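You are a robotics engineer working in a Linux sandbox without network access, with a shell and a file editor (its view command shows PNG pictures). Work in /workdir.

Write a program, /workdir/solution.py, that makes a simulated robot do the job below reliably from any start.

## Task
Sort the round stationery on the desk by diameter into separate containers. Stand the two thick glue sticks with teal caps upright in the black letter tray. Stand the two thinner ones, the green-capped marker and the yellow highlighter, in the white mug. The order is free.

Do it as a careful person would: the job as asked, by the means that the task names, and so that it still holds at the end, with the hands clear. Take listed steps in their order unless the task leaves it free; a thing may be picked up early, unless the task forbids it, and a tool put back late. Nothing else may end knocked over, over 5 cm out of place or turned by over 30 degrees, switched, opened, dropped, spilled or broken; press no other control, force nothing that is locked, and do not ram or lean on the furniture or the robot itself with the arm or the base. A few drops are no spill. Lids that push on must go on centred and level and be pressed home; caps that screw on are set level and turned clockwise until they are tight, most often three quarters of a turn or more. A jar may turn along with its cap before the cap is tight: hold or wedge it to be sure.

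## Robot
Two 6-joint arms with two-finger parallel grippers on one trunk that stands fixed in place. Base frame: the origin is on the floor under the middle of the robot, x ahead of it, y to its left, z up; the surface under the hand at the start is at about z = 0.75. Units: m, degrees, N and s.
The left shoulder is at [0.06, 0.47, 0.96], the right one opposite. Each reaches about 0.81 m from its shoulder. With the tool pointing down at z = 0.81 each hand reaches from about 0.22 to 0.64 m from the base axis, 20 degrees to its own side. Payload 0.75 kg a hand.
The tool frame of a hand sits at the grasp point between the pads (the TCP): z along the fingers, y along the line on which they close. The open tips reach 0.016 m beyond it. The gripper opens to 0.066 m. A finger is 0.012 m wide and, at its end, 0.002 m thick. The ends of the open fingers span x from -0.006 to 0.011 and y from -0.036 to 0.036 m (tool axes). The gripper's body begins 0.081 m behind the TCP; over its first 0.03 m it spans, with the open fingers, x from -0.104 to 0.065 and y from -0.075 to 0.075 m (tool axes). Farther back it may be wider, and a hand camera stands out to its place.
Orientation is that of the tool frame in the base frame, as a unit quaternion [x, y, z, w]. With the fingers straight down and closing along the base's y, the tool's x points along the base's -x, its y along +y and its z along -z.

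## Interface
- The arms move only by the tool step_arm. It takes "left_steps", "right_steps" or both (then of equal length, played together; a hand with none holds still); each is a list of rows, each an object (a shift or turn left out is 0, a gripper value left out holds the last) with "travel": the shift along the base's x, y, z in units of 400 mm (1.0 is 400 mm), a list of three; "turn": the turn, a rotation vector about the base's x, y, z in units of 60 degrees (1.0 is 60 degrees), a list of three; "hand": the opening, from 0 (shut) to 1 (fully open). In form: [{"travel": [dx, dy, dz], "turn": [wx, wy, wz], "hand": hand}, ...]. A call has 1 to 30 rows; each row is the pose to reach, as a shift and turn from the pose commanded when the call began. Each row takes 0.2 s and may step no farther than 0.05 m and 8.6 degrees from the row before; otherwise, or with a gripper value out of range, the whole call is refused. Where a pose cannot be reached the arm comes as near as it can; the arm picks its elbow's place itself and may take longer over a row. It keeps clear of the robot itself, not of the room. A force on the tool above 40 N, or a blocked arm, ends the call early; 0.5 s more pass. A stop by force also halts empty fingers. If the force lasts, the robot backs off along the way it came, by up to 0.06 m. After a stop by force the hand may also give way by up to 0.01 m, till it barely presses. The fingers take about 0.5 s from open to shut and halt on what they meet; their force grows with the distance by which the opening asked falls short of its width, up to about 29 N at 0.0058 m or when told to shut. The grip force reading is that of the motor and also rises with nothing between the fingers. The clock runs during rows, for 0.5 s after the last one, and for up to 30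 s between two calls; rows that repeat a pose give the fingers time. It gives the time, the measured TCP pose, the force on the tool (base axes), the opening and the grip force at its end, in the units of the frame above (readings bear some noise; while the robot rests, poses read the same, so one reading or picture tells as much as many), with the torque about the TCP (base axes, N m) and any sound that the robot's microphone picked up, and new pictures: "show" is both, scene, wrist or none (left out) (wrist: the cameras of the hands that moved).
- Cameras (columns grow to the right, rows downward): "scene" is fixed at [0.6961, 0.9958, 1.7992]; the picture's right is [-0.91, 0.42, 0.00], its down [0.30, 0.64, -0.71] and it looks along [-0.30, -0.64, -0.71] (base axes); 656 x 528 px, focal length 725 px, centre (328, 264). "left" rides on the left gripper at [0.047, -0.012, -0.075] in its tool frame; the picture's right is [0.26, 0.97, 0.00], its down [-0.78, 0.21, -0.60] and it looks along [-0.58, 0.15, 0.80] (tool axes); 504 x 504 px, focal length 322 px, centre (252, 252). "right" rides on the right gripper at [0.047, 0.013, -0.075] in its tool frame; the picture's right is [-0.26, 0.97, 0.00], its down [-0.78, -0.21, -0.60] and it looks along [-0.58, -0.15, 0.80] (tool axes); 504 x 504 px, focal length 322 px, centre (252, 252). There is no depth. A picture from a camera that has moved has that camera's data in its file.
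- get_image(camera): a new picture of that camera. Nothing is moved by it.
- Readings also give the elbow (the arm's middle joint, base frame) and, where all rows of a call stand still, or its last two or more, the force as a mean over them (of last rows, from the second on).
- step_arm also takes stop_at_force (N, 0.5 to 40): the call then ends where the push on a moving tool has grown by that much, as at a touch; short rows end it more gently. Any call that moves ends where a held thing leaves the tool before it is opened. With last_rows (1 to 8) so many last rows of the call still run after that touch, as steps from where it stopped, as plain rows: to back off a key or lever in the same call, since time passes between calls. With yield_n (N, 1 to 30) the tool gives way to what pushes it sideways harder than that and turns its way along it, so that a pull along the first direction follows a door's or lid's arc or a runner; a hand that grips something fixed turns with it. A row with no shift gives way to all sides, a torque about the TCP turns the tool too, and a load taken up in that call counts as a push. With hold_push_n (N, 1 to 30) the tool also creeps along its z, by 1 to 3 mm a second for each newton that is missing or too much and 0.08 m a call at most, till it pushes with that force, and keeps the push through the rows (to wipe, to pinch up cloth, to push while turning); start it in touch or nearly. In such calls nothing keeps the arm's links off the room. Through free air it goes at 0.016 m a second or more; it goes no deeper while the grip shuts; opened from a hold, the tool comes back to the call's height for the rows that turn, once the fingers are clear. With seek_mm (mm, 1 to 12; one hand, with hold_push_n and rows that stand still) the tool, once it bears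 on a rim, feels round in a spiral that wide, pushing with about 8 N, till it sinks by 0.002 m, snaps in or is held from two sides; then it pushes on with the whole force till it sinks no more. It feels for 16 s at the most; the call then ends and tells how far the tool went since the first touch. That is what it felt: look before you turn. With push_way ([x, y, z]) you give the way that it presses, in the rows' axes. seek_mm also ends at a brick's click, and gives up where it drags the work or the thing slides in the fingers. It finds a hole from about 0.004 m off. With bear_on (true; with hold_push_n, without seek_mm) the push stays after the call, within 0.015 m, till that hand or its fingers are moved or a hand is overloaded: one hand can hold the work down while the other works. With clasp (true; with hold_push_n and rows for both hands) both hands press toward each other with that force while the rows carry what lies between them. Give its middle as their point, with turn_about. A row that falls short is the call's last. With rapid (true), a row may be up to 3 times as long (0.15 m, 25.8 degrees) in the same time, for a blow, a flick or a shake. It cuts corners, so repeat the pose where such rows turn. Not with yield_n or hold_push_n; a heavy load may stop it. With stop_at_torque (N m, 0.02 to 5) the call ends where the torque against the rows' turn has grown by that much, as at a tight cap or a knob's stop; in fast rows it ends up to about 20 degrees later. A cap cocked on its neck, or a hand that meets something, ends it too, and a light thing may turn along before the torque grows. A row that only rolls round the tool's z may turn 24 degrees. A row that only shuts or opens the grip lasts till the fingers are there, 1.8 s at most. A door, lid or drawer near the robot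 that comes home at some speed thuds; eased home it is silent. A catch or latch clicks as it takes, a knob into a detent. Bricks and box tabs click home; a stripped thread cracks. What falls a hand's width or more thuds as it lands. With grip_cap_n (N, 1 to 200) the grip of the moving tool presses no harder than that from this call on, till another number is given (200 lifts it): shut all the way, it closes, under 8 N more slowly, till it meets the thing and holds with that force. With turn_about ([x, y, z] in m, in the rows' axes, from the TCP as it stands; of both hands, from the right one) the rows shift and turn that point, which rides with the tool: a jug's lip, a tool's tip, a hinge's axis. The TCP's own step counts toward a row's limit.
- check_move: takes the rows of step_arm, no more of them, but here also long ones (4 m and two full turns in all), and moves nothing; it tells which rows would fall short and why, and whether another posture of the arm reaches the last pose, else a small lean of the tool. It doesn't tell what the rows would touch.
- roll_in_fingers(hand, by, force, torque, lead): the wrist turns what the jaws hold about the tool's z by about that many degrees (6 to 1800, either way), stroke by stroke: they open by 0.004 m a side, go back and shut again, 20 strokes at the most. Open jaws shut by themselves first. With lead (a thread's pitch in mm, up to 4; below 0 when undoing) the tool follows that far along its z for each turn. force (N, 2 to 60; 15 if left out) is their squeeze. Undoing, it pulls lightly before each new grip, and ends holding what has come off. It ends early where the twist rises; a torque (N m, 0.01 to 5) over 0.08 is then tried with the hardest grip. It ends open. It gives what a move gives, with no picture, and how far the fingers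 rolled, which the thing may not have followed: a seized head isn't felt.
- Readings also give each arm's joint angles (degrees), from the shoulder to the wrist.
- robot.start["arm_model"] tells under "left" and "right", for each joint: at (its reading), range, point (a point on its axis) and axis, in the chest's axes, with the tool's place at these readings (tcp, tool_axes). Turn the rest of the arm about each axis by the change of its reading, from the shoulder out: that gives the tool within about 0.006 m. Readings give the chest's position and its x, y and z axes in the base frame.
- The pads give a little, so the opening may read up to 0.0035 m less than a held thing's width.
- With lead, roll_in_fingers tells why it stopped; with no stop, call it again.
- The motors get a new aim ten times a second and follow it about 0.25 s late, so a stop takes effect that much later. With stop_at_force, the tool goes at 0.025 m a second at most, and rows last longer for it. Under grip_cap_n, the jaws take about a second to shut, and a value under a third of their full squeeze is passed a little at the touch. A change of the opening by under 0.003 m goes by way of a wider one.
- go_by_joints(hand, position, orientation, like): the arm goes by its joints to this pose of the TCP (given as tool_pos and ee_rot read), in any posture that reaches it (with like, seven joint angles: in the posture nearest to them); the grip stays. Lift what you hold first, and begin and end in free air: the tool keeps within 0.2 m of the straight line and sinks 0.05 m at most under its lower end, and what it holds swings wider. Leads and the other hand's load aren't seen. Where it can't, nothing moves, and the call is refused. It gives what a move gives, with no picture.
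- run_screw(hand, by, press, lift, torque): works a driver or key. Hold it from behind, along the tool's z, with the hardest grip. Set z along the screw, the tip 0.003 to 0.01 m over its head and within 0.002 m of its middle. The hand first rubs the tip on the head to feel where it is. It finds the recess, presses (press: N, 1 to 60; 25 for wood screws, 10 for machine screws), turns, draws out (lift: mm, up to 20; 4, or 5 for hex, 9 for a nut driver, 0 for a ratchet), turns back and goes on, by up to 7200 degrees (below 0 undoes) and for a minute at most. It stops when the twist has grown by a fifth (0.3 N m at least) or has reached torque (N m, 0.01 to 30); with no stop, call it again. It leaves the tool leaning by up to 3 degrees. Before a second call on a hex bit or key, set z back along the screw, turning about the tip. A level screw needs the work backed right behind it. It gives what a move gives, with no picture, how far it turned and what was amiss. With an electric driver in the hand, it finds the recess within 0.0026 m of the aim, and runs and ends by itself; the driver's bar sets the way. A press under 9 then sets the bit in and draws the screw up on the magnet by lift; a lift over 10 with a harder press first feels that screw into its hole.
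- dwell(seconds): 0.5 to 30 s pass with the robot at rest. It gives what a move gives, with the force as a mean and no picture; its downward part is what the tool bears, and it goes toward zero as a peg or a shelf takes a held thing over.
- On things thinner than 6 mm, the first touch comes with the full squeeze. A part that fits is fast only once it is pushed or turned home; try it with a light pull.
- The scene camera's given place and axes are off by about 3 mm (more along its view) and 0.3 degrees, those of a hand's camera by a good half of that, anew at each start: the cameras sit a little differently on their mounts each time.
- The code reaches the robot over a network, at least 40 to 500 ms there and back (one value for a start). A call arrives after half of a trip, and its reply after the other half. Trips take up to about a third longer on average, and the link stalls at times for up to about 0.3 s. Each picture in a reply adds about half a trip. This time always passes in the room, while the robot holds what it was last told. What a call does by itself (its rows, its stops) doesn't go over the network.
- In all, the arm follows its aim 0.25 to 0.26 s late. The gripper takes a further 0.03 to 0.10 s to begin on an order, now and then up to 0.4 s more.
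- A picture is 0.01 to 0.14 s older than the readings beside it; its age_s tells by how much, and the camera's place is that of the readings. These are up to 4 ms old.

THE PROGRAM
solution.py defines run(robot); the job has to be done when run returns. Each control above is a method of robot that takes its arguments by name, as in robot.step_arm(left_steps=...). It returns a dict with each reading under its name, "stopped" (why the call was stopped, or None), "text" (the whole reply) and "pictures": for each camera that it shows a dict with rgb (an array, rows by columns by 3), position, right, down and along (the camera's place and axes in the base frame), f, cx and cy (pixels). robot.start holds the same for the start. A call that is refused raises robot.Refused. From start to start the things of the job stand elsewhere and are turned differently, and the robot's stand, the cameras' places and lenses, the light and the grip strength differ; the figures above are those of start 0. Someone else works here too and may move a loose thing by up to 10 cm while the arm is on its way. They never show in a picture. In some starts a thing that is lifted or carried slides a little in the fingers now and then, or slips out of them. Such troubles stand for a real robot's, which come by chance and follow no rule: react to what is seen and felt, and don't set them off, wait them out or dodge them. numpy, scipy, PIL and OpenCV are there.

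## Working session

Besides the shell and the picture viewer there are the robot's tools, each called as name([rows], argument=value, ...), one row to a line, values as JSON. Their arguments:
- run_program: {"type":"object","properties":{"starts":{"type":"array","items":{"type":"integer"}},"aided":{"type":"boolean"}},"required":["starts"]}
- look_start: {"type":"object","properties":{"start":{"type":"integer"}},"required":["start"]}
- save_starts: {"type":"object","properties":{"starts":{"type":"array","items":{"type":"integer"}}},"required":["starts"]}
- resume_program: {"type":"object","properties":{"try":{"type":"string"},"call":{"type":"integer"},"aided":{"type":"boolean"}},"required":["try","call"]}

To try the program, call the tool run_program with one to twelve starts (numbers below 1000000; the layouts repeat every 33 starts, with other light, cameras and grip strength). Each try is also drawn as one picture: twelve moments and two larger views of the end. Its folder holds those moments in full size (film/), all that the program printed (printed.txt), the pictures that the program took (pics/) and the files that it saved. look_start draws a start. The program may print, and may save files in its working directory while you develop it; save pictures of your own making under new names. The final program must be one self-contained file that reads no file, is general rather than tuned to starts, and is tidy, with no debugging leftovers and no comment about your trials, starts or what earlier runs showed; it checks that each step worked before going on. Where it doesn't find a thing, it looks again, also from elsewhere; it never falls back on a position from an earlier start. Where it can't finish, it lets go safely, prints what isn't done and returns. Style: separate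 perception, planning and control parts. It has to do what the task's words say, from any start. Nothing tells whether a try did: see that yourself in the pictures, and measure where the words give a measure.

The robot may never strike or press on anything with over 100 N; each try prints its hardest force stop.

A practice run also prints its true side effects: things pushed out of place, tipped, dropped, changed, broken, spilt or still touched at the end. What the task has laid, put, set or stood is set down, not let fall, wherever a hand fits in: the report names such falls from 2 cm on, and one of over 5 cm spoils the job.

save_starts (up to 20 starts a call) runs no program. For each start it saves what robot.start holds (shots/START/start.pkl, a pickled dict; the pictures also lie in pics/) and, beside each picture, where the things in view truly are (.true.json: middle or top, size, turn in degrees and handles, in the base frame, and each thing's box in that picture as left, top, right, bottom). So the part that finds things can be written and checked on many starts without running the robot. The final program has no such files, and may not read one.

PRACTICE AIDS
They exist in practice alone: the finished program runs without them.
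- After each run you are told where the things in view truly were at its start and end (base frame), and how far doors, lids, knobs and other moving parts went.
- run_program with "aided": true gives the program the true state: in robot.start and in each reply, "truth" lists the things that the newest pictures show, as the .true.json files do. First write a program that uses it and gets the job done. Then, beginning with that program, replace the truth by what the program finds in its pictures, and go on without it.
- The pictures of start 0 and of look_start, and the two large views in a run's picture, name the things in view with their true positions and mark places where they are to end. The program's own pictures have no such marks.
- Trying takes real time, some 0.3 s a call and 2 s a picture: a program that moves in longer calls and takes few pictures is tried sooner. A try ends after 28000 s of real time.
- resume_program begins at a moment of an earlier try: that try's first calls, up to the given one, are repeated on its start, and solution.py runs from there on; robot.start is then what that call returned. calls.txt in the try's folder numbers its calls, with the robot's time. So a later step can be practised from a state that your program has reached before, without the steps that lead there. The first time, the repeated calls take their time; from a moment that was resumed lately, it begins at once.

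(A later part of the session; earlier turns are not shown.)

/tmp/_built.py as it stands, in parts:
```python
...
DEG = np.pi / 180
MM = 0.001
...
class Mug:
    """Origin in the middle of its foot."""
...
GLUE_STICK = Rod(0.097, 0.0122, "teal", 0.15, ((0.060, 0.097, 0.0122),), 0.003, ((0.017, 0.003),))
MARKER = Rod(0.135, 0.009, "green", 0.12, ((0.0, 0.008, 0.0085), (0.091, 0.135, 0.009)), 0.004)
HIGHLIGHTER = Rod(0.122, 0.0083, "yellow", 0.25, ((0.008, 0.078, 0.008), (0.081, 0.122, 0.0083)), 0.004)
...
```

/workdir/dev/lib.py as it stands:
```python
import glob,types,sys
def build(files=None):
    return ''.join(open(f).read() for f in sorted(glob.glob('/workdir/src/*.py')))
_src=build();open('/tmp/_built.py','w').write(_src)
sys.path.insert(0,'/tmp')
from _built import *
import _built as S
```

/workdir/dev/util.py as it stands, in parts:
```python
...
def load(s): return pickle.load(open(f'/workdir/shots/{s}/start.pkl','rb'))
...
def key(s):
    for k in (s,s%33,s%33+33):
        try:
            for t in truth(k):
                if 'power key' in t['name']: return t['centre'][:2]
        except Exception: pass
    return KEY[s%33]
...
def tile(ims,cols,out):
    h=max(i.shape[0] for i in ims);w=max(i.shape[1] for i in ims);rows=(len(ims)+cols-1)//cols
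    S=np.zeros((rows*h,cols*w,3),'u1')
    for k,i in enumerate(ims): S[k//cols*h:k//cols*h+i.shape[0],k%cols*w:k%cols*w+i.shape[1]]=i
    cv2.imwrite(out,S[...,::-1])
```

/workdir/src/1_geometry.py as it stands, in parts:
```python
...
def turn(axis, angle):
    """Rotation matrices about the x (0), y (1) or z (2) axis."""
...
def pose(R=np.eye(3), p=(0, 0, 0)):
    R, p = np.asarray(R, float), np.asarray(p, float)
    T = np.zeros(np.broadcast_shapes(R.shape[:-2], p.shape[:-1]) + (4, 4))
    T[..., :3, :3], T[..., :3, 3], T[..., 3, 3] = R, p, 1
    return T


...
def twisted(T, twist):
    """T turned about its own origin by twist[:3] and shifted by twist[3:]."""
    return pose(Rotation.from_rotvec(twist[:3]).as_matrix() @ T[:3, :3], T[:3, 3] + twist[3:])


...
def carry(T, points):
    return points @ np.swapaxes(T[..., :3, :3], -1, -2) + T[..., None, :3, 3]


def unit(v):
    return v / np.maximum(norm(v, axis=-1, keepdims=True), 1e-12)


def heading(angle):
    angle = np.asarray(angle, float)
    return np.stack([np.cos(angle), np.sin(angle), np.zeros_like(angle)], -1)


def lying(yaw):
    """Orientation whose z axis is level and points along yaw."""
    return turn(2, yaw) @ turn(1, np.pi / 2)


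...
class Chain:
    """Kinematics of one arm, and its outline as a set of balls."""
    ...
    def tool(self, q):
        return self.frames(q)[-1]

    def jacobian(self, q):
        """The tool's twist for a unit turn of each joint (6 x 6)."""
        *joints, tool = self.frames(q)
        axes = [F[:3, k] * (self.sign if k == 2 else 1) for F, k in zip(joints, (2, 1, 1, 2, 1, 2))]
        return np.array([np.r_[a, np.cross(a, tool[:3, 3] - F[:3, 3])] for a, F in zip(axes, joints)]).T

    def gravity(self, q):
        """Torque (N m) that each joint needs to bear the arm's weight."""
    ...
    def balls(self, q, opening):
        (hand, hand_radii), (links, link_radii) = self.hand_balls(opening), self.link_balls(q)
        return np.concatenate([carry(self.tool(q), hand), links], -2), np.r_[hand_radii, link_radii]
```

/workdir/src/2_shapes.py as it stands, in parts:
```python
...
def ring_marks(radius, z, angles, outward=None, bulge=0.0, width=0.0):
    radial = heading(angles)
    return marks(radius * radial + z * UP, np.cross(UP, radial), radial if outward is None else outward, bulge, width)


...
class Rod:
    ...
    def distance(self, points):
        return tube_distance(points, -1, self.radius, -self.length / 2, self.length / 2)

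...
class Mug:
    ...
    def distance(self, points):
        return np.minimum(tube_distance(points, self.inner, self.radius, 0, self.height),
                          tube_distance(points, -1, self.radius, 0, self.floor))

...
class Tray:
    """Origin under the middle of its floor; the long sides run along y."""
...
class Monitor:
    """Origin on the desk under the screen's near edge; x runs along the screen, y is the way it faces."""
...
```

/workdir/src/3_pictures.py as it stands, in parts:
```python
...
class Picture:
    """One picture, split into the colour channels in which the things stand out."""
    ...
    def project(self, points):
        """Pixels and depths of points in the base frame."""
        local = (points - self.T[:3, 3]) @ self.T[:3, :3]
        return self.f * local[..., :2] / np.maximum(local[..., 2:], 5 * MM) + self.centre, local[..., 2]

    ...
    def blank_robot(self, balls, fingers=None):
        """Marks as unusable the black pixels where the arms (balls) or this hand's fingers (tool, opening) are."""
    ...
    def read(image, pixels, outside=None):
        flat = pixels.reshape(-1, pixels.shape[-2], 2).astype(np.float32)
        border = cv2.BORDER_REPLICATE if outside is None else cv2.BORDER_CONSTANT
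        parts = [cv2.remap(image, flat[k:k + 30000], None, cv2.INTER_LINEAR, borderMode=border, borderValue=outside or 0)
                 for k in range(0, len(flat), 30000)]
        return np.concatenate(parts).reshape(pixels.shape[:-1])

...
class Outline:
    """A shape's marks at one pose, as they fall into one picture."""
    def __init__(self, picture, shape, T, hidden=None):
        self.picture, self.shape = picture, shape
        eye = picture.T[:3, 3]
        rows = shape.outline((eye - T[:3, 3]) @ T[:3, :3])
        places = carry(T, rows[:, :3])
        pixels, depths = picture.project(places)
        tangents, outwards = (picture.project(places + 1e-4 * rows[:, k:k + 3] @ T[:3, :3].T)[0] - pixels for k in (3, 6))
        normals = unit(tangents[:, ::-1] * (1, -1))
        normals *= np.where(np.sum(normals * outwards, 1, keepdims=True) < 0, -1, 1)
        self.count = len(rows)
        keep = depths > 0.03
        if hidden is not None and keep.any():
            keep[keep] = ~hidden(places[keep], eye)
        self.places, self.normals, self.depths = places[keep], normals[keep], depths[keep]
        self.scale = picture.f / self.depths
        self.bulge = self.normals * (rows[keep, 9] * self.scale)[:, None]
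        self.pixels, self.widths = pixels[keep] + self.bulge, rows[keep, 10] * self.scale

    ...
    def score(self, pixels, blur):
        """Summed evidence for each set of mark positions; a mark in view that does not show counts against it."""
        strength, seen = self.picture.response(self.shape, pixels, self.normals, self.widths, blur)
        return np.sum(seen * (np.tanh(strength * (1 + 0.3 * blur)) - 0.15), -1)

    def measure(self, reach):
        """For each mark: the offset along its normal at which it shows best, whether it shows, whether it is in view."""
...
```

View /workdir/dev/a.png

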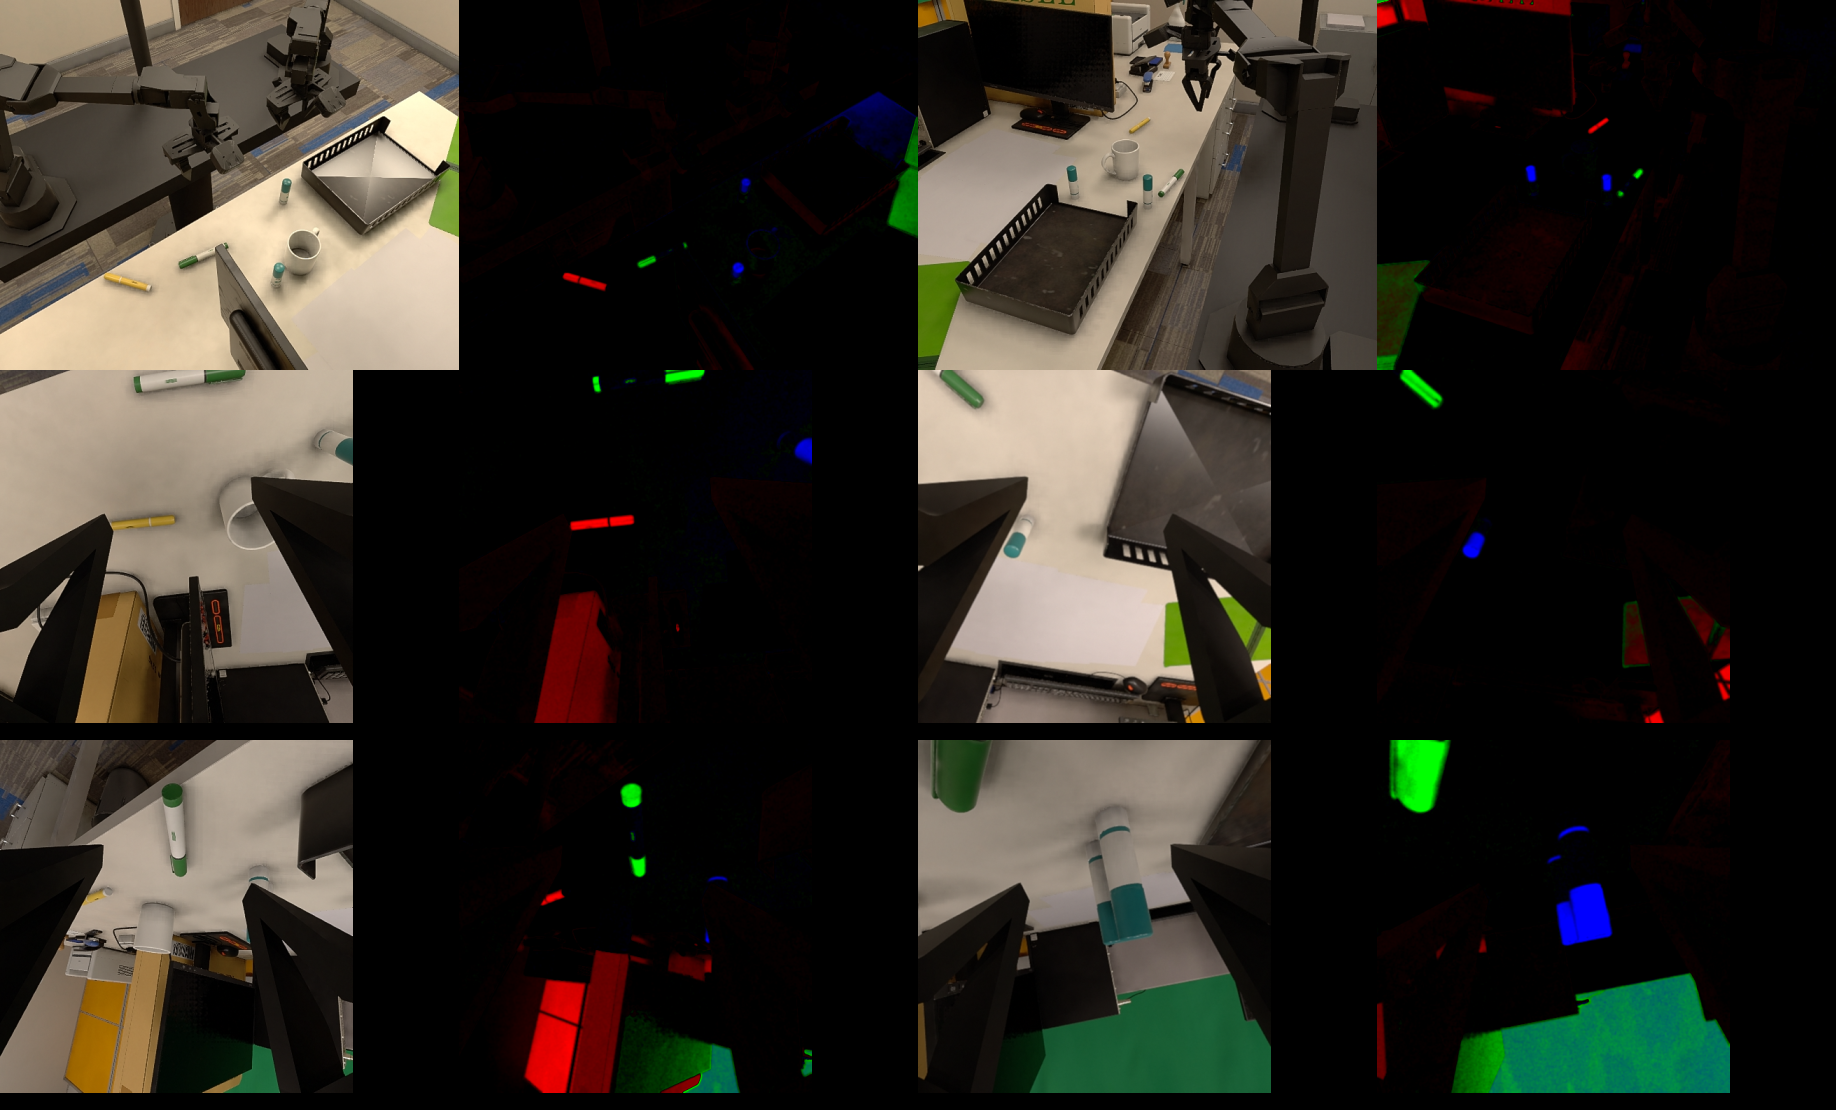

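```bash
cd /workdir; python3 - <<'E'
s=open('src/3_pictures.py').read()
s=s.replace("        keep = depths > 0.03\n","        keep = (depths > 0.03) & np.all(abs(pixels - picture.centre) < 0.5 * picture.size + 80, 1)\n")
s+='''

def pixel_spread(motion, covariance):
    return np.sqrt(np.mean(np.einsum("nij,jk,nik->n", motion, covariance, motion)))


def best_twist(outlines, pivot, covariance, rng):
    """The common twist about pivot, drawn from covariance, at which the outlines show best."""
    motions = [outline.motion(pivot) for outline in outlines]
    spread = pixel_spread(np.concatenate(motions), covariance)
    root = np.linalg.cholesky(covariance + 1e-12 * np.eye(6))
    draws, width = np.zeros((1, 6)), 1.2
    while width * spread > 1.0:
        blur = int(np.clip(width * spread / 5, 0, 6))
        count = 1500 if len(draws) == 1 and spread > 8 else 400
        draws = np.vstack([draws, draws[np.arange(count) % len(draws)] + width * rng.normal(size=(count, 6))])
        scores = -0.25 * np.sum(draws ** 2, 1)
        for outline, motion in zip(outlines, motions):
            shifts = (draws @ root.T @ motion.reshape(-1, 6).T).reshape(len(draws), -1, 2)
            scores += outline.score(outline.pixels + shifts, blur)
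        draws, width = draws[np.argsort(-scores)[:16]], 0.45 * width
    return root @ draws[0]


class Match:
    """A shape fitted to a picture, starting from the pose T whose uncertainty is covariance."""

    def __init__(self, picture, shape, T, covariance, hidden, rng):
        self.picture, self.T = picture, T
        self.shown, self.in_view, self.quality = 0, 0.0, 0.0
        outline = Outline(picture, shape, T, hidden)
        if len(outline.pixels) < 8:
            return
        twist = best_twist([outline], T[:3, 3], covariance, rng)
        stiffness = inv(covariance + 1e-12 * np.eye(6))
        for reach in (5, 3, 2):
            self.T = twisted(T, twist)
            outline = Outline(picture, shape, self.T, hidden)
            offsets, found, seen = outline.measure(reach)
            if found.sum() < 6:
                return
            slopes = np.einsum("ni,nij->nj", outline.normals, outline.motion(self.T[:3, 3]))
            noise, step = np.hypot(0.6, 0.4 * MM * outline.scale), np.zeros(6)
            for limit in (3 * reach, 2 * reach, 4):
                weights = found * np.clip(1 - ((offsets - slopes @ step) / (limit * noise)) ** 2, 0, 1) ** 2 / noise ** 2
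                weights *= min(1, 15 / found.sum())
                step = np.linalg.solve(stiffness + slopes.T * weights @ slopes,
                                       slopes.T @ (weights * offsets) - stiffness @ twist)
            twist = twist + step
        good = found & (abs(offsets - slopes @ step) < 2 * noise)
        self.local = carry(inv(self.T), outline.places[good])
        self.normals, self.weights = outline.normals[good], weights[good]
        self.pixels = (outline.pixels - outline.bulge + offsets[:, None] * outline.normals)[good]
        self.T = twisted(T, twist)
        self.shown, self.in_view = int(good.sum()), seen.sum() / outline.count
        self.quality = good.sum() / max((seen | good).sum(), 1)

    def equations(self, T, pivot):
        """Weighted slopes (for a twist about pivot) and misses of the marks, were the shape at T."""
        places, picture = carry(T, self.local), self.picture
        pixels, depths = picture.project(places)
        R, flat = picture.T[:3, :3], (pixels - picture.centre) / picture.f
        slope = (self.normals @ R.T[:2] - np.sum(self.normals * flat, 1)[:, None] * R[:, 2]) * (picture.f / depths)[:, None]
        root = np.sqrt(self.weights)
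        return (np.hstack([np.cross(places - pivot, slope), slope]) * root[:, None],
                np.sum(self.normals * (self.pixels - pixels), 1) * root)


def occlusion(distance):
    """Turns a distance field into a test of which points it hides from an eye."""
    def hidden(points, eye):
        ways, lengths = unit(eye - points), norm(eye - points, axis=1)
        gone, hit = np.full(len(points), 2 * MM), np.zeros(len(points), bool)
        active = np.arange(len(points))
        for _ in range(30):
            gap = distance(points[active] + gone[active, None] * ways[active])
            hit[active] = gap < 0.7 * MM
            gone[active] += np.maximum(gap, 2 * MM)
            active = active[~hit[active] & (gone[active] < lengths[active])]
            if not len(active):
                break
        return hit
    return hidden
'''
open('src/3_pictures.py','w').write(s)
E
cat > dev/tr.py <<'E'
from lib import *
from util import *
def true_things(th,keyxy=None):
    out=[]
    for t in th:
        n=t['name'];y=t.get('yaw',0)*DEG
        if n=='glue stick' and t['tilt']<20: out.append((n,GLUE_STICK,pose(p=[*t['centre'][:2],t['foot_top_z'][0]+.0485])))
        if n=='marker pen': out.append((n,MARKER,pose(lying(y),[*t['centre'][:2],.759])))
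        if n=='highlighter': out.append((n,HIGHLIGHTER,pose(lying(y),[*t['centre'][:2],.7583])))
        if n=='mug': out.append((n,Mug(),pose(turn(2,y),np.r_[t['centre'][:2],.75]-.019*heading(y))))
        if n=='tray': out.append((n,Tray(),pose(turn(2,y),[*t['top'][:2],.75])))
    if keyxy is not None: out.append(('monitor',Monitor(),pose(turn(2,-3.4*DEG),[keyxy[0]-.04,keyxy[1]+.002,.75])))
    return out
def toolpose(r,side): return pose(Rotation.from_quat(r[side+'_ee_rot']).as_matrix(),r[side+'_tool_pos'])
def joints(r,side): return np.radians(np.delete(r[side+'_joint angles'],2))
def draw(im,pic,shape,T,hidden=None,k=2):
    o=Outline(pic,shape,T,hidden);off,f,seen=o.measure(2)
    for p,a,b,c in zip(o.pixels,off,f,seen):
        cv2.circle(im,tuple(np.round(((p+.5)*k-.5)*16).astype(int)),18,(0,255,0) if b else (255,0,0) if c else (90,90,255),-1,cv2.LINE_AA,4)
E
cat > dev/fitcam.py <<'E'
from tr import *
import sys,time
rng=np.random.default_rng(0);OUT=[];ims=[]
for s in(1,4,9):
    L=pickle.load(open(f'../runs/004_start{s}/log.pkl','rb'));st=L[0][3]
    TH=true_things(st['truth'],key(s));C={sd:Chain(sd,st['arm_model'][sd],st['chest position']) for sd in('left','right')}
    prev=None
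    for i,(tag,sd,q,r) in enumerate(L):
        if tag!='look': continue
        t0=time.time();pic=Picture(sd,r['pictures'][sd]);tool=toolpose(r,sd);o='left' if sd=='right' else 'right'
        pic.blank_robot([C[o].balls(joints(r,o),.066)],(tool,r[sd+'_width']))
        hid=lambda k:occlusion(lambda X:np.min([sh.distance(carry(inv(T),X)) for j,(n,sh,T) in enumerate(TH) if j!=k],0))
        mount=inv(tool)@pic.told;tw=np.zeros(6);cov=np.diag([3*DEG]*3+[.006]*3)**2
        for f in(1,.1):
            ol=[Outline(pic,sh,T,hid(k)) for k,(n,sh,T) in enumerate(TH) if n!='monitor'];ol=[x for x in ol if len(x.pixels)]
            tw-=best_twist(ol,tool[:3,3],cov*f,rng);pic.T=twisted(tool,tw)@mount
        for it in range(2):
            M=[(n,T,Match(pic,sh,T,np.diag([1*DEG]*3+[.004]*3)**2,hid(k),rng)) for k,(n,sh,T) in enumerate(TH) if n!='monitor']
            M=[m for m in M if m[2].shown>=10 and m[2].quality>.5]
            if not M: break
            for _ in range(3):
                E=[m.equations(T,tool[:3,3]) for n,T,m in M];A=-np.vstack([e[0] for e in E]);b=np.concatenate([e[1] for e in E])
                H=A.T@A+inv(cov);tw=tw+np.linalg.solve(H,A.T@b-inv(cov)@tw);pic.T=twisted(tool,tw)@mount
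        if not M: continue
        sd6=np.sqrt(np.diag(inv(H)))
        print(s,i,sd,np.round(tw[:3]/DEG,1),np.round(tw[3:]/MM,1),'sd',np.round(sd6[:3].max()/DEG,1),np.round(sd6[3:].max()/MM,1),'chi %.1f'%(b@b),' '.join('%s:%d/%.1f'%(n[:3],m.shown,m.quality) for n,T,m in M),'%.1fs'%(time.time()-t0)) if s==4 else 0
        OUT.append(dict(s=s,i=i,sd=sd,q=joints(r,sd),tool=tool,tw=tw,H=H-inv(cov),chi=b@b,camT=pic.T,dq=q-joints(r,sd),names=[m[0] for m in M]))
        if s==4:
            im=cv2.resize(r['pictures'][sd]['rgb'],None,fx=2,fy=2,interpolation=cv2.INTER_CUBIC)
            for k,(n,sh,T) in enumerate(TH): draw(im,pic,sh,T,hid(k))
            ims.append(im[:760,100:900])
pickle.dump(OUT,open('cams.pkl','wb'))
tile([ims[k] for k in(0,4,6,3,25,28)],3,'a.png')
E
cd dev; python3 fitcam.py
```

```text
4 5 left [ 1.  -0.8 -1.8] [-0.4 -1.9 -2.8] sd 0.1 0.6 chi 109.2 glu:36/1.0 glu:36/1.0 mar:31/1.0 mug:42/1.0 hig:62/0.8 0.5s
4 7 left [ 1.3 -1.  -2.2] [-2.9 -2.3  2.4] sd 0.8 4.5 chi 1.9 tra:49/0.8 0.2s
4 9 left [ 0.1 -2.  -2.2] [-0.4 -0.7  0.5] sd 0.3 1.1 chi 50.0 glu:31/0.8 tra:26/0.8 glu:22/1.0 mar:30/0.9 0.3s
4 11 left [ 1.3 -1.6 -2.1] [-5.9 -5.2  3.9] sd 0.5 2.8 chi 1.9 tra:36/0.7 0.1s
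4 13 left [ 1.1 -0.7 -2.4] [-3.2 -3.   5.1] sd 0.3 1.4 chi 28.7 mar:47/0.9 mug:47/1.0 hig:47/0.8 0.3s
4 15 left [ 0.7 -0.7 -2. ] [ 0.4 -0.9 -1.3] sd 0.2 0.5 chi 25.4 glu:33/0.9 glu:18/0.9 mar:43/0.9 hig:66/0.8 0.3s
4 17 left [ 1.2  0.7 -2.5] [ 0.6 -1.5  0.7] sd 0.1 1.0 chi 60.0 glu:30/1.0 glu:30/1.0 mar:28/1.0 mug:48/1.0 hig:58/0.7 0.4s
4 19 left [ 1.3 -0.9 -2.1] [-0.9 -1.7 -2.3] sd 0.1 0.6 chi 90.2 glu:36/1.0 glu:36/1.0 mar:39/0.9 mug:48/1.0 hig:61/0.8 0.4s
4 21 left [ 0.9 -0.4 -2.8] [-2.3  3.2  3.2] sd 0.3 1.7 chi 29.7 mar:44/0.9 mug:47/1.0 hig:60/0.8 0.3s
4 23 left [ 1.3 -1.2 -0.8] [-5.2 -0.9 -0.9] sd 0.3 1.0 chi 25.8 glu:24/1.0 glu:19/1.0 mar:31/1.0 0.3s
4 25 left [ 1.7 -0.7 -2.9] [-2.7  6.1  4.1] sd 0.5 2.7 chi 21.1 glu:30/1.0 glu:30/1.0 mug:45/0.9 0.4s
4 27 left [ 1.  -1.3 -2.9] [-1.2  0.2 -3.9] sd 0.4 3.1 chi 25.4 glu:12/1.0 tra:20/0.6 glu:29/1.0 0.5s
4 29 left [ 1.5 -1.2 -2.2] [-1.1 -3.1 -1.3] sd 0.1 0.7 chi 78.1 glu:36/1.0 glu:35/0.9 mar:29/0.9 mug:48/1.0 0.3s
4 31 left [ 1.2  0.3 -2.4] [-1.7  1.4  1. ] sd 0.3 2.6 chi 40.5 glu:29/1.0 glu:30/1.0 mug:46/1.0 hig:57/0.7 0.4s
4 33 left [ 0.9 -1.  -2.6] [-1.3 -2.4  0.8] sd 0.1 0.6 chi 46.7 glu:19/1.0 mar:48/1.0 mug:48/1.0 hig:64/0.8 0.3s
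4 35 left [ 1.6 -1.1 -2. ] [ 0.8 -1.3 -0.5] sd 1.0 3.6 chi 0.4 tra:22/1.0 0.1s
4 37 left [ 1.3 -1.  -1.9] [-1.2 -3.7  3.9] sd 0.2 0.8 chi 67.5 glu:32/0.9 tra:10/0.8 glu:21/1.0 mar:48/1.0 mug:48/1.0 hig:41/0.8 0.4s
4 39 left [ 0.1 -3.1 -2.7] [-4.4  3.  -2.1] sd 0.3 1.6 chi 57.7 glu:34/0.9 tra:19/0.9 glu:25/1.0 0.3s
4 41 left [ 1.3 -0.8 -1.7] [ 0.5  0.7 -0.3] sd 0.8 3.0 chi 0.2 tra:28/1.0 0.1s
4 43 left [ 0.9 -1.6 -2. ] [-10.3 -13.3   8. ] sd 0.6 3.3 chi 1.6 tra:40/1.0 0.1s
4 45 left [ 1.3 -1.  -2. ] [ 1.  -1.   0.2] sd 1.0 5.7 chi 0.4 tra:25/1.0 0.1s
4 47 left [ 1.5 -0.9 -2.7] [ 12.5 -11.2  -4.7] sd 0.2 0.8 chi 1940.1 glu:35/0.9 tra:19/0.8 glu:25/0.9 mar:27/0.8 mug:23/1.0 0.3s
4 49 left [ 1.4  0.  -2.1] [  1.  -15.8   8.7] sd 0.4 2.7 chi 5.4 tra:47/0.9 0.1s
4 51 left [ 1.4 -0.8 -2.5] [ 0.3 -3.1  1.3] sd 0.1 0.6 chi 65.3 glu:34/0.9 glu:22/1.0 mar:29/0.9 mug:28/1.0 0.3s
4 55 right [-1.5 -0.5 -2.9] [-0.2 -0.9 -5.9] sd 0.2 0.9 chi 114.8 glu:30/0.8 tra:24/1.0 glu:30/0.8 mar:41/0.8 mug:10/1.0 hig:33/1.0 0.4s
4 57 right [-0.2  2.6 -0.8] [-1.6  1.2 -1.5] sd 0.2 0.9 chi 57.0 glu:15/0.8 glu:11/0.8 mar:46/0.9 hig:61/1.0 0.3s
4 59 right [-1.2  0.1 -2.8] [ 4.1 -1.8 -2.4] sd 0.5 1.7 chi 51.5 glu:34/0.9 glu:20/1.0 mar:23/0.7 0.3s
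4 61 right [ 0.9  0.8 -2.5] [ 5.1 -4.1  0.7] sd 0.3 0.5 chi 37.9 glu:36/1.0 glu:20/1.0 mar:23/0.8 0.2s
4 63 right [-1.4  1.2 -2.1] [ 3.2 -5.5  0.7] sd 0.3 0.7 chi 41.9 glu:37/1.0 glu:19/1.0 mar:48/1.0 0.2s
4 65 right [ 0.2  0.2 -2.4] [ 6.8 -3.8  2.8] sd 0.5 2.0 chi 17.9 mug:22/1.0 hig:78/1.0 0.1s
4 67 right [-1.9 -0.1 -2.8] [-1.7 -2.5  1.1] sd 0.2 0.6 chi 65.6 glu:33/0.9 tra:22/1.0 glu:33/0.9 0.4s
4 69 right [ 3.3  1.  -1.2] [-0.8  1.5 -2.5] sd 2.3 3.7 chi 5.1 hig:78/1.0 0.2s
4 71 right [-0.7  0.8 -3.3] [ 4.2  0.2 -5.2] sd 0.3 0.8 chi 107.2 glu:34/0.9 tra:11/1.0 glu:34/0.9 mug:18/1.0 0.2s
4 73 right [-1.2  1.  -3. ] [-3.1  0.9 -1.2] sd 0.2 0.8 chi 66.2 glu:32/0.9 tra:40/0.8 glu:30/0.8 mar:38/0.8 0.2s
4 75 right [-0.2  1.  -2.2] [ 3.7 -5.9 -0.7] sd 0.2 0.6 chi 50.0 glu:36/1.0 glu:26/1.0 mar:35/0.9 mug:11/1.0 0.2s
4 77 right [-0.3  1.1 -2.2] [ 3.6 -6.4  0.4] sd 0.2 0.5 chi 54.1 glu:11/0.8 glu:25/1.0 mar:42/0.9 mug:48/1.0 hig:10/0.9 0.3s
4 79 right [-0.4  1.7 -1.7] [ 1.3 -3.1 -3.6] sd 0.1 0.5 chi 88.1 glu:36/1.0 tra:71/1.0 glu:35/0.9 mar:24/0.6 0.2s
4 81 right [ 0.6  1.4 -1.5] [  6.  -13.8   4.6] sd 0.3 1.5 chi 56.1 glu:30/0.8 glu:23/0.8 mar:34/1.0 mug:11/1.0 hig:50/0.9 0.2s
4 83 right [-1.6  1.8 -1.8] [ 1.1 -4.1 -3.4] sd 0.3 1.2 chi 28.1 mar:44/0.9 mug:22/1.0 hig:71/0.9 0.2s
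4 85 right [-0.2  1.1 -1. ] [-3.4 -6.2 -0.2] sd 1.5 3.6 chi 15.9 mar:36/0.7 hig:13/0.9 0.2s
4 87 right [-1.2  1.4 -2.7] [ 1.  -2.6  0.1] sd 0.3 0.9 chi 52.8 glu:28/0.8 tra:37/1.0 glu:32/0.9 0.2s
4 89 right [ 2.8 -0.6 -2.4] [ 3.2 -7.3 -2.4] sd 2.0 4.0 chi 7.2 hig:78/1.0 0.1s
4 91 right [-0.1  1.1 -1.7] [ 3.  -1.4 -7.4] sd 0.2 1.1 chi 79.7 glu:35/0.9 tra:38/1.0 glu:35/0.9 mar:26/0.8 0.2s
4 93 right [-0.   1.9 -2.1] [ 1.7  0.8 -3.8] sd 0.1 0.5 chi 152.5 glu:30/0.8 tra:75/0.9 glu:30/0.8 mar:31/0.6 mug:37/1.0 hig:73/0.9 0.3s
4 95 right [-1.1  0.1 -2.8] [ 7.7  0.1 -1.1] sd 0.2 0.7 chi 38.0 mar:28/1.0 mug:36/1.0 hig:73/0.9 0.2s
4 97 right [-0.5  1.2 -1.9] [ 4.2 -2.7 -3.7] sd 1.5 4.9 chi 7.8 mar:43/0.9 0.2s
4 99 right [-1.1 -1.8 -2.8] [ 3.7  1.7 -4.6] sd 0.5 1.7 chi 51.2 glu:27/0.9 tra:14/0.9 mar:40/0.8 0.2s
4 101 right [ 3.4 -0.  -3.2] [ 0.8 -5.8 -3.4] sd 2.6 3.0 chi 5.8 hig:75/1.0 0.1s
```

View /workdir/dev/a.png

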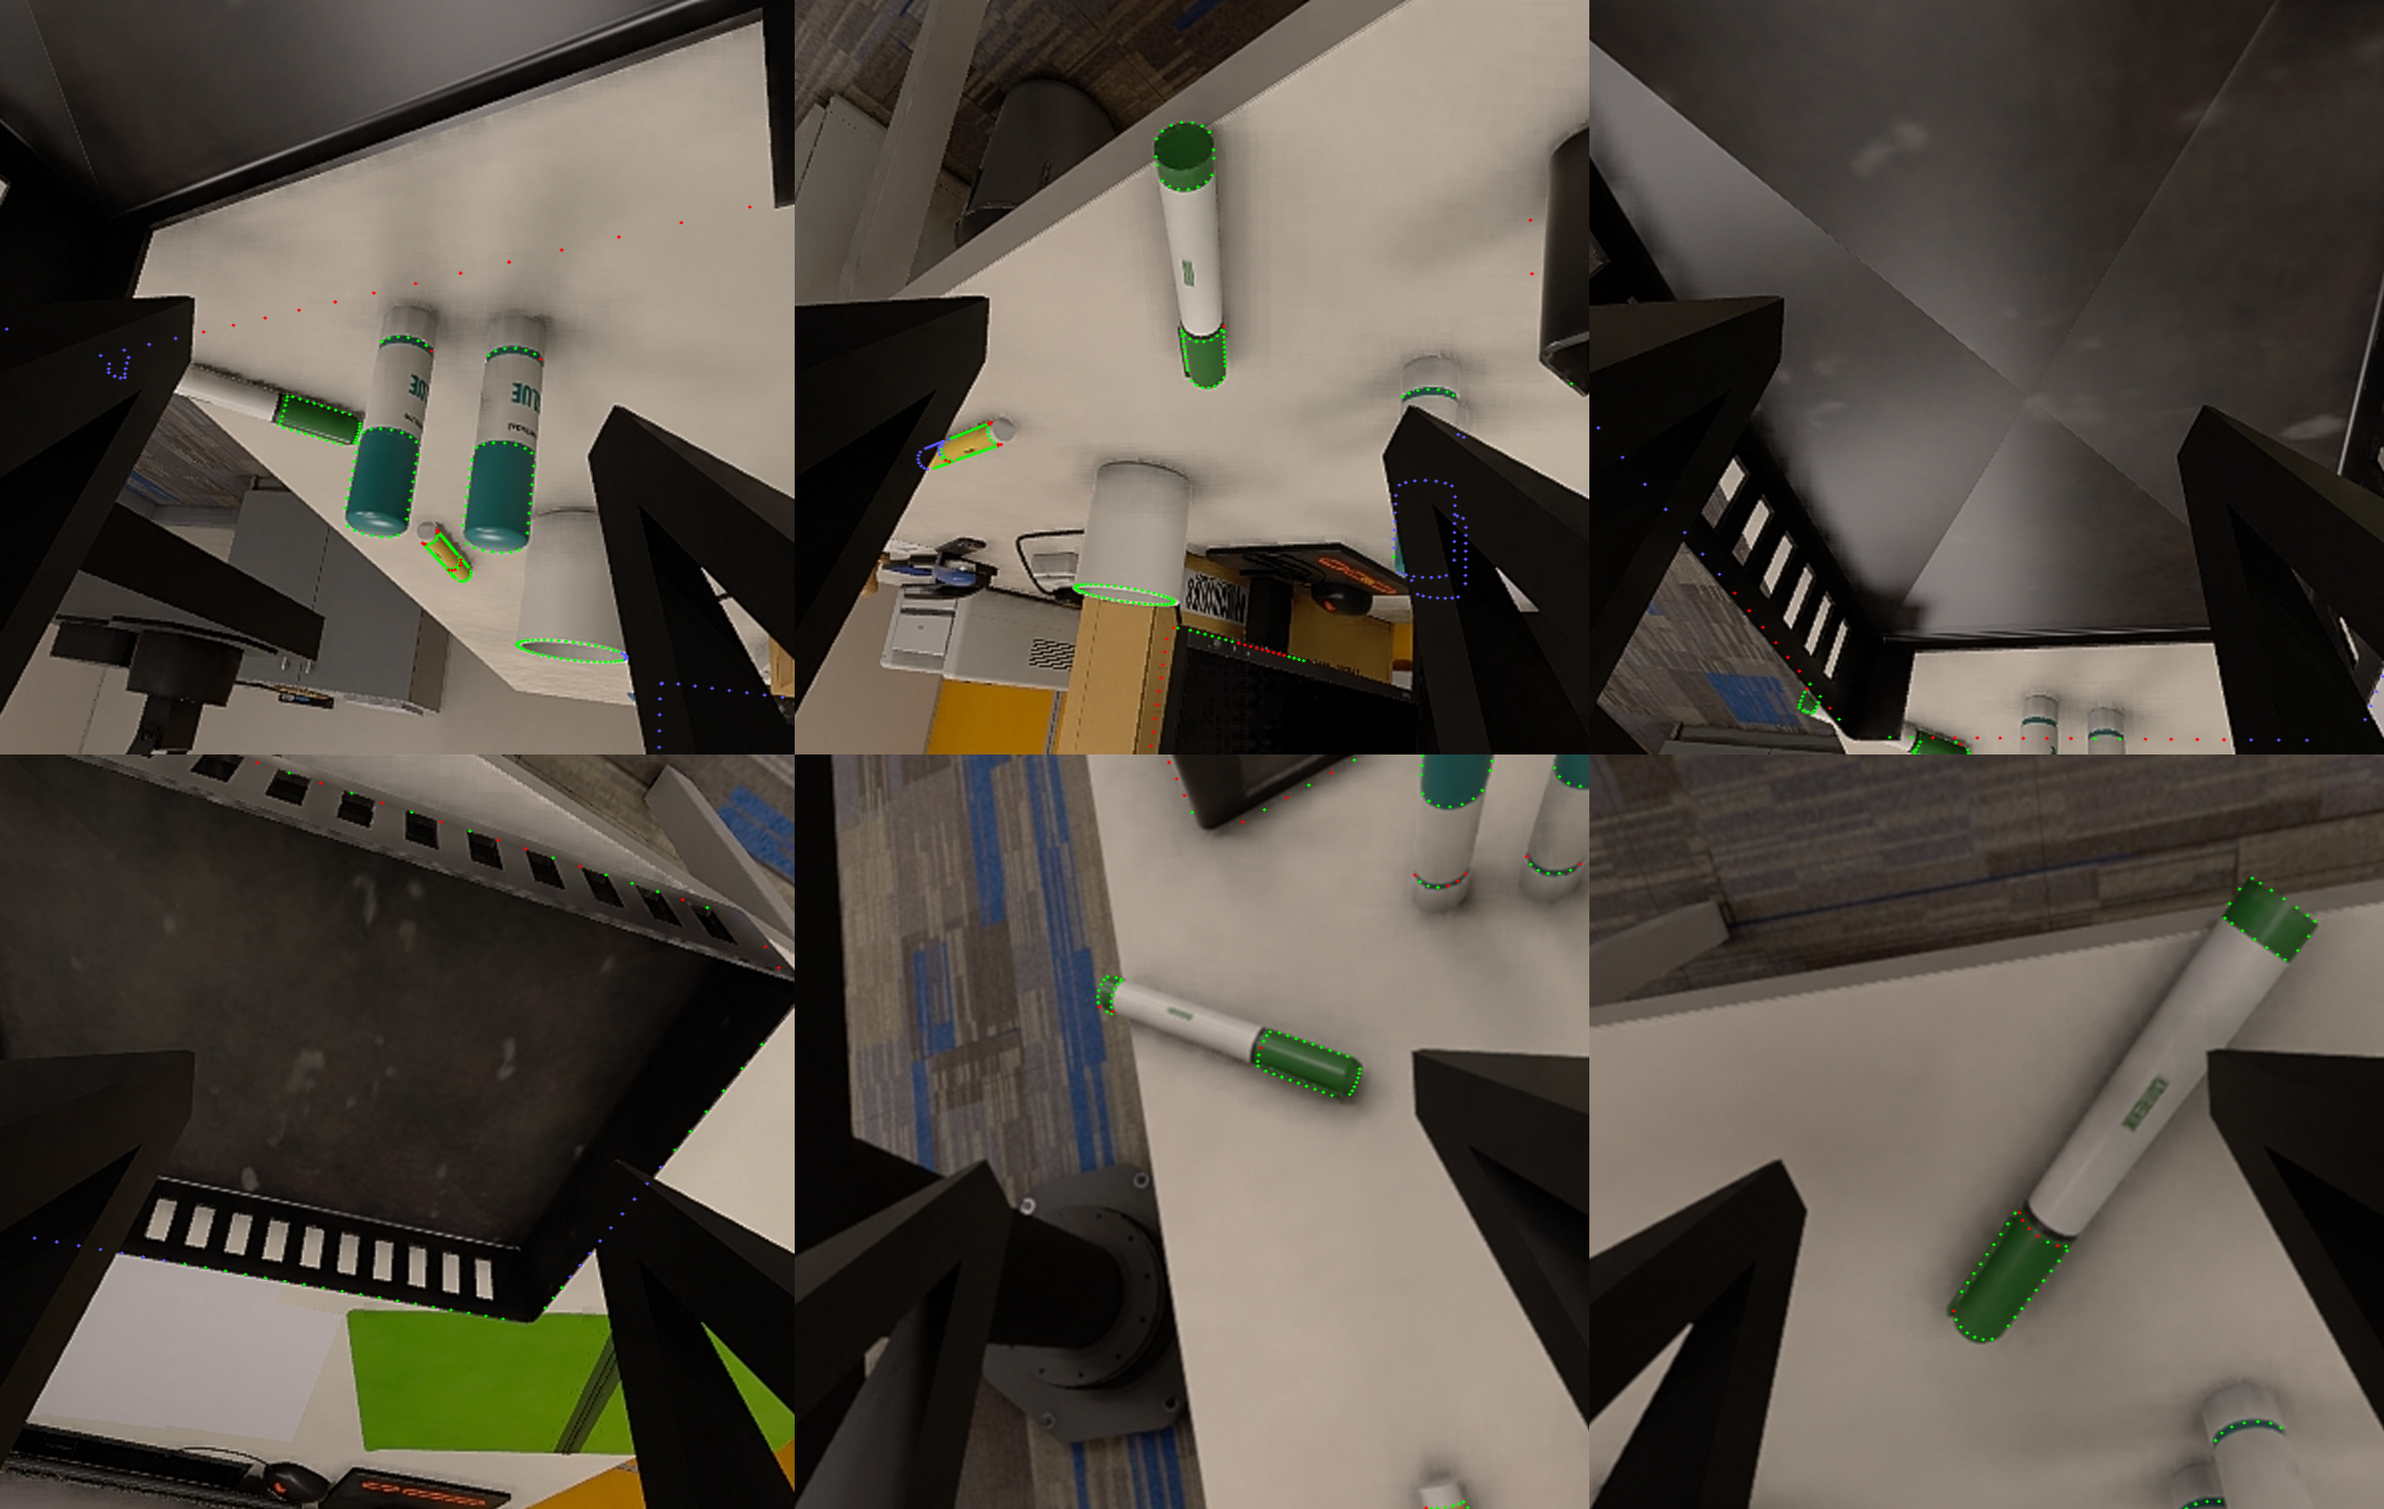

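```bash
cd /workdir/dev; cat > bundle.py <<'E'
from tr import *
import dataclasses
np.set_printoptions(precision=2,suppress=True,linewidth=160)
rng=np.random.default_rng(0);CAM=pickle.load(open('cams.pkl','rb'))
def shapes(p):
    p=p*MM
    st=Rod(p[0],p[1],"teal",.15,((p[2],p[0],p[1]),),p[3],((p[4],.003),))
    mk=Rod(p[5],p[6],"green",.12,((0.,p[7],p[8]),(p[9],p[5],p[6])),p[10])
    hi=Rod(p[11],p[12],"yellow",.25,((p[13],p[14],p[15]),(p[16],p[11],p[12])),p[17])
    class M(Mug):
        def outline(s,eye): return ring_marks(p[18],p[19],np.arange(0,360,7.5)*DEG,width=.0035)
    return {'glue stick':st,'marker pen':mk,'highlighter':hi,'mug':M()}
P=np.array([97,12.2,60,3,17, 135,9,8,8.5,91,4, 122,8.3,8,78,8,81,4, 37,93.5]);P0=P.copy()
names='L r cap rnd stripe | L r end rend cap rnd | L r b0 b1 rb cap rnd | rim z'
D=[]
for s in(1,4,9):
    L=pickle.load(open(f'../runs/004_start{s}/log.pkl','rb'));st=L[0][3];TH=[list(t) for t in true_things(st['truth'],key(s))]
    for c in CAM:
        if c['s']==s:
            r=L[c['i']][3];pic=Picture(c['sd'],r['pictures'][c['sd']]);pic.blank_robot([],(c['tool'],r[c['sd']+'_width']));pic.T=c['camT']
            for k in('dark',): del pic.channels[k]
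            D.append((c,pic,TH))
from scipy.sparse import lil_matrix
for it in range(4):
    SH=shapes(P);n=len(P)+3*7*3+6*len(D);H=np.zeros((n,n));g=np.zeros(n);chi=0;cnt=0
    for a,(c,pic,TH) in enumerate(D):
        c['H']=np.zeros((6,6));c['n']=0
        for k,(nm,sh,T) in enumerate(TH):
            if nm not in SH: continue
            hid=occlusion(lambda X:np.min([sh.distance(carry(inv(T),X)) for j,(n_,sh,T) in enumerate(TH) if j!=k],0))
            o=Outline(pic,SH[nm],T,hid)
            if len(o.pixels)<8: continue
            off,f,seen=o.measure(4 if it<2 else 2)
            if f.sum()<10 or f.sum()<.6*seen.sum(): continue
            eye=(pic.T[:3,3]-T[:3,3])@T[:3,:3];r0=SH[nm].outline(eye)
            idx=np.argmin(norm(carry(T,r0[:,:3])[None]-o.places[:,None],axis=2),1)
            def px(r): 
                u,d=pic.project(carry(T,r[idx,:3]));return np.sum(u*o.normals,1)+r[idx,9]*o.scale
            J=np.zeros((len(off),n))
            for j in range(len(P)):
                r1=shapes(P+1e-3*np.eye(len(P))[j])[nm].outline(eye)
                if len(r1)==len(r0): J[:,j]=(px(r1)-px(r0))/1e-3
            m=np.einsum('ni,nij->nj',o.normals,o.motion(T[:3,3]));b=len(P)+((1,4,9).index(c['s'])*7+k)*3
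            J[:,b:b+3]=m[:,2:5]*[DEG,MM,MM]
            mc=-np.einsum('ni,nij->nj',o.normals,o.motion(c['tool'][:3,3]));b=len(P)+63+6*a;J[:,b:b+6]=mc*np.r_[[DEG]*3,[MM]*3]
            w=f*1/(1+(off/.7)**2)/.25;cols=np.flatnonzero(abs(J).sum(0));Jc=J[:,cols];H[np.ix_(cols,cols)]+=Jc.T*w@Jc;g[cols]+=Jc.T@(w*off);chi+=np.sum(f*off**2);cnt+=f.sum()
            c['H']+=mc.T*w@mc;c['n']+=1
    pr=np.r_[np.full(len(P),1/2.**2),np.tile([1/.1**2,1/.3**2,1/.3**2],21),np.tile([1/1.**2]*3+[1/3.**2]*3,len(D))]
    pr[[0,5,11]]=1/.02**2
    d=np.linalg.solve(H+np.diag(pr),g);P=P+d[:len(P)]
    done=set()
    for a,(c,pic,TH) in enumerate(D):
        x=d[len(P)+63+6*a:][:6]*np.r_[[DEG]*3,[MM]*3];c['tw']=c['tw']+x;pic.T=c['camT']=twisted(c['tool'],c['tw'])@inv(c['tool'])@pic.told
        if c['s'] not in done:
            done.add(c['s'])
            for k,t in enumerate(TH):
                x=d[len(P)+((1,4,9).index(c['s'])*7+k)*3:][:3];t[2]=twisted(t[2],np.r_[0,0,x[0]*DEG,x[1:]*MM,0])
    print('rms',np.sqrt(chi/cnt),cnt);print(P)
pickle.dump([d[0] for d in D],open('cams2.pkl','wb'))
E
python3 bundle.py
cat > regress.py <<'E'
from tr import *
from scipy.linalg import block_diag
np.set_printoptions(precision=2,suppress=True,linewidth=160)
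CAM=pickle.load(open('cams2.pkl','rb'));st=load(0);U=np.r_[[DEG]*3,[MM]*3]
C={sd:Chain(sd,st['arm_model'][sd],st['chest position']) for sd in('left','right')}
def basis(c,kind):
    ch=C[c['sd']];J=ch.jacobian(c['q']);R=c['tool'][:3,:3];B=[]
    if 'w' in kind: B.append(np.diag([3*DEG]*3+[3*MM]*3))
    if 't' in kind: B.append(block_diag(R*2*DEG,R*4*MM))
    if 'm' in kind: B.append(block_diag(R*.2*DEG,R*2*MM))
    if 'j' in kind: B.append(J*2*DEG)
    if 'r' in kind: B.append(np.r_[J[:3]*2*DEG,np.zeros((3,6))])
    if 'g' in kind: B.append(J*ch.gravity(c['q'])*np.array([0,.1,.2,1,1,0])*DEG)
    if 'b' in kind: B.append(J*np.sign(c['dq'])*.3*DEG)
    if 'B' in kind: B.append(np.r_[J[:3]*np.sign(c['dq'])*.3*DEG,np.zeros((3,6))])
    return np.hstack(B)
for kind in('wm','t','jm','rm','wt','jt','rt','jwt','jmg','jtg','jwtg','jwtgb','jwtgr'):
    res=[];LL=0
    for s in(1,4,9):
        for sd in C:
            cs=[c for c in CAM if c['s']==s and c['sd']==sd and c['n']>=2 and c['chi']<400]
            Rn=[inv(c['H'])+np.diag(U*np.r_[[.4]*3,[1.3]*3])**2 for c in cs];B=np.vstack([basis(c,kind) for c in cs]);y=np.concatenate([c['tw'] for c in cs])
            K=B@B.T+block_diag(*Rn);Ki=inv(K);a=Ki@y;LL+=-.5*y@a-.5*np.linalg.slogdet(K)[1]
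            for k in range(len(cs)):
                i=slice(6*k,6*k+6);res.append(np.linalg.solve(Ki[i,i],a[i])/U)
            if kind in('jmg',): print('    ',s,sd,len(cs),B.T@a)
    print(kind,'LL %.0f'%LL,'LOO robust sd',1.48*np.median(abs(np.array(res)),0),'rms',np.std(res,0))
print('raw',np.std([c['tw']/U for c in CAM if c['n']>=2],0))
E
python3 regress.py
```

```text
rms 1.018150762803062 14857
[ 97.07  11.85  60.     3.    17.98 134.99   8.63   7.37   8.07  89.41   4.05 121.99   8.09   8.    76.8    7.66  80.17   4.03  37.71  94.74]
rms 0.6501887801131973 14928
[ 97.06  11.75  59.92   2.41  18.06 134.99   8.45   7.19   7.96  88.72   3.72 121.99   8.06   8.42  76.85   7.6   80.29   3.36  37.88  95.09]
rms 0.47461346734712506 15076
[ 97.04  11.72  59.87   2.25  18.02 135.     8.37   7.12   7.91  88.53   3.49 121.99   8.06   8.56  76.88   7.59  80.34   3.12  37.95  95.2 ]
rms 0.4517151890827847 15090
[ 97.03  11.72  59.82   2.21  17.97 135.     8.32   7.08   7.88  88.47   3.33 121.99   8.07   8.6   76.88   7.59  80.35   2.98  37.98  95.25]
wm LL 2172 LOO robust sd [0.5  0.86 0.59 1.72 1.86 1.78] rms [0.99 0.96 0.78 2.61 2.9  3.16]
t LL 101 LOO robust sd [1.17 1.41 0.62 2.81 4.   2.05] rms [1.69 1.93 0.95 4.44 5.01 3.33]
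jm LL 3205 LOO robust sd [0.25 0.34 0.2  1.14 1.2  1.12] rms [0.28 0.37 0.26 1.71 2.28 1.25]
rm LL 2107 LOO robust sd [0.17 0.24 0.15 2.9  4.31 1.97] rms [0.27 0.35 0.23 4.39 5.05 3.31]
wt LL 2398 LOO robust sd [0.51 0.64 0.58 1.72 1.96 1.7 ] rms [0.95 0.85 0.68 2.57 2.89 3.14]
jt LL 3174 LOO robust sd [0.23 0.33 0.19 1.12 1.15 1.13] rms [0.29 0.37 0.26 1.72 2.26 1.25]
rt LL 2082 LOO robust sd [0.17 0.21 0.17 2.85 4.35 1.98] rms [0.27 0.35 0.23 4.41 5.04 3.32]
jwt LL 3227 LOO robust sd [0.17 0.19 0.14 0.73 0.7  0.97] rms [0.23 0.33 0.21 1.1  1.68 1.07]
     1 left 17 [ 0.09  0.17  0.19  0.38  0.57 -0.27 -1.02 -0.13 -0.17  2.24  0.77 -1.87  0.   -0.17 -0.44  0.26 -0.07  0.  ]
     1 right 18 [-0.31  0.48 -0.02  0.43 -0.53 -0.14  0.09  0.15 -0.05 -0.47  0.13 -0.16  0.    0.21  0.29 -0.27 -0.36  0.  ]
     4 left 16 [ 0.21 -0.45  0.07  0.34 -0.05 -0.54  0.26  0.05 -0.06 -0.73 -0.   -0.73  0.    0.1  -0.06  0.21  0.31  0.  ]
     4 right 20 [-0.53 -0.1   0.11 -0.24 -0.78  0.56 -0.1   0.33 -0.13 -0.08  0.57  1.13  0.    0.44  0.26  0.24 -0.14  0.  ]
     9 left 18 [-1.44 -0.35  0.19 -0.14 -0.24 -1.49  0.89 -0.01  0.16 -1.88 -1.01 -1.9   0.   -0.25  0.05 -0.15  0.08  0.  ]
     9 right 15 [-0.09  0.07  0.09  1.09  0.03 -2.08  0.25 -0.57  0.5   0.27 -1.73  0.86  0.   -0.86 -0.71 -1.2  -0.1   0.  ]
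jmg LL 3197 LOO robust sd [0.24 0.31 0.21 1.15 1.14 0.94] rms [0.31 0.39 0.25 1.63 2.24 1.22]
jtg LL 3166 LOO robust sd [0.22 0.31 0.21 1.16 1.12 0.99] rms [0.31 0.38 0.25 1.64 2.23 1.23]
jwtg LL 3210 LOO robust sd [0.19 0.18 0.15 0.75 0.74 0.89] rms [0.24 0.32 0.21 1.11 1.64 1.08]
jwtgb LL 3166 LOO robust sd [0.18 0.18 0.14 0.88 0.74 0.91] rms [0.24 0.32 0.22 1.14 1.66 1.1 ]
jwtgr LL 3183 LOO robust sd [0.18 0.19 0.11 0.8  0.73 0.89] rms [0.25 0.32 0.2  1.14 1.61 1.08]
raw [1.59 2.64 2.31 4.5  6.09 3.15]
```

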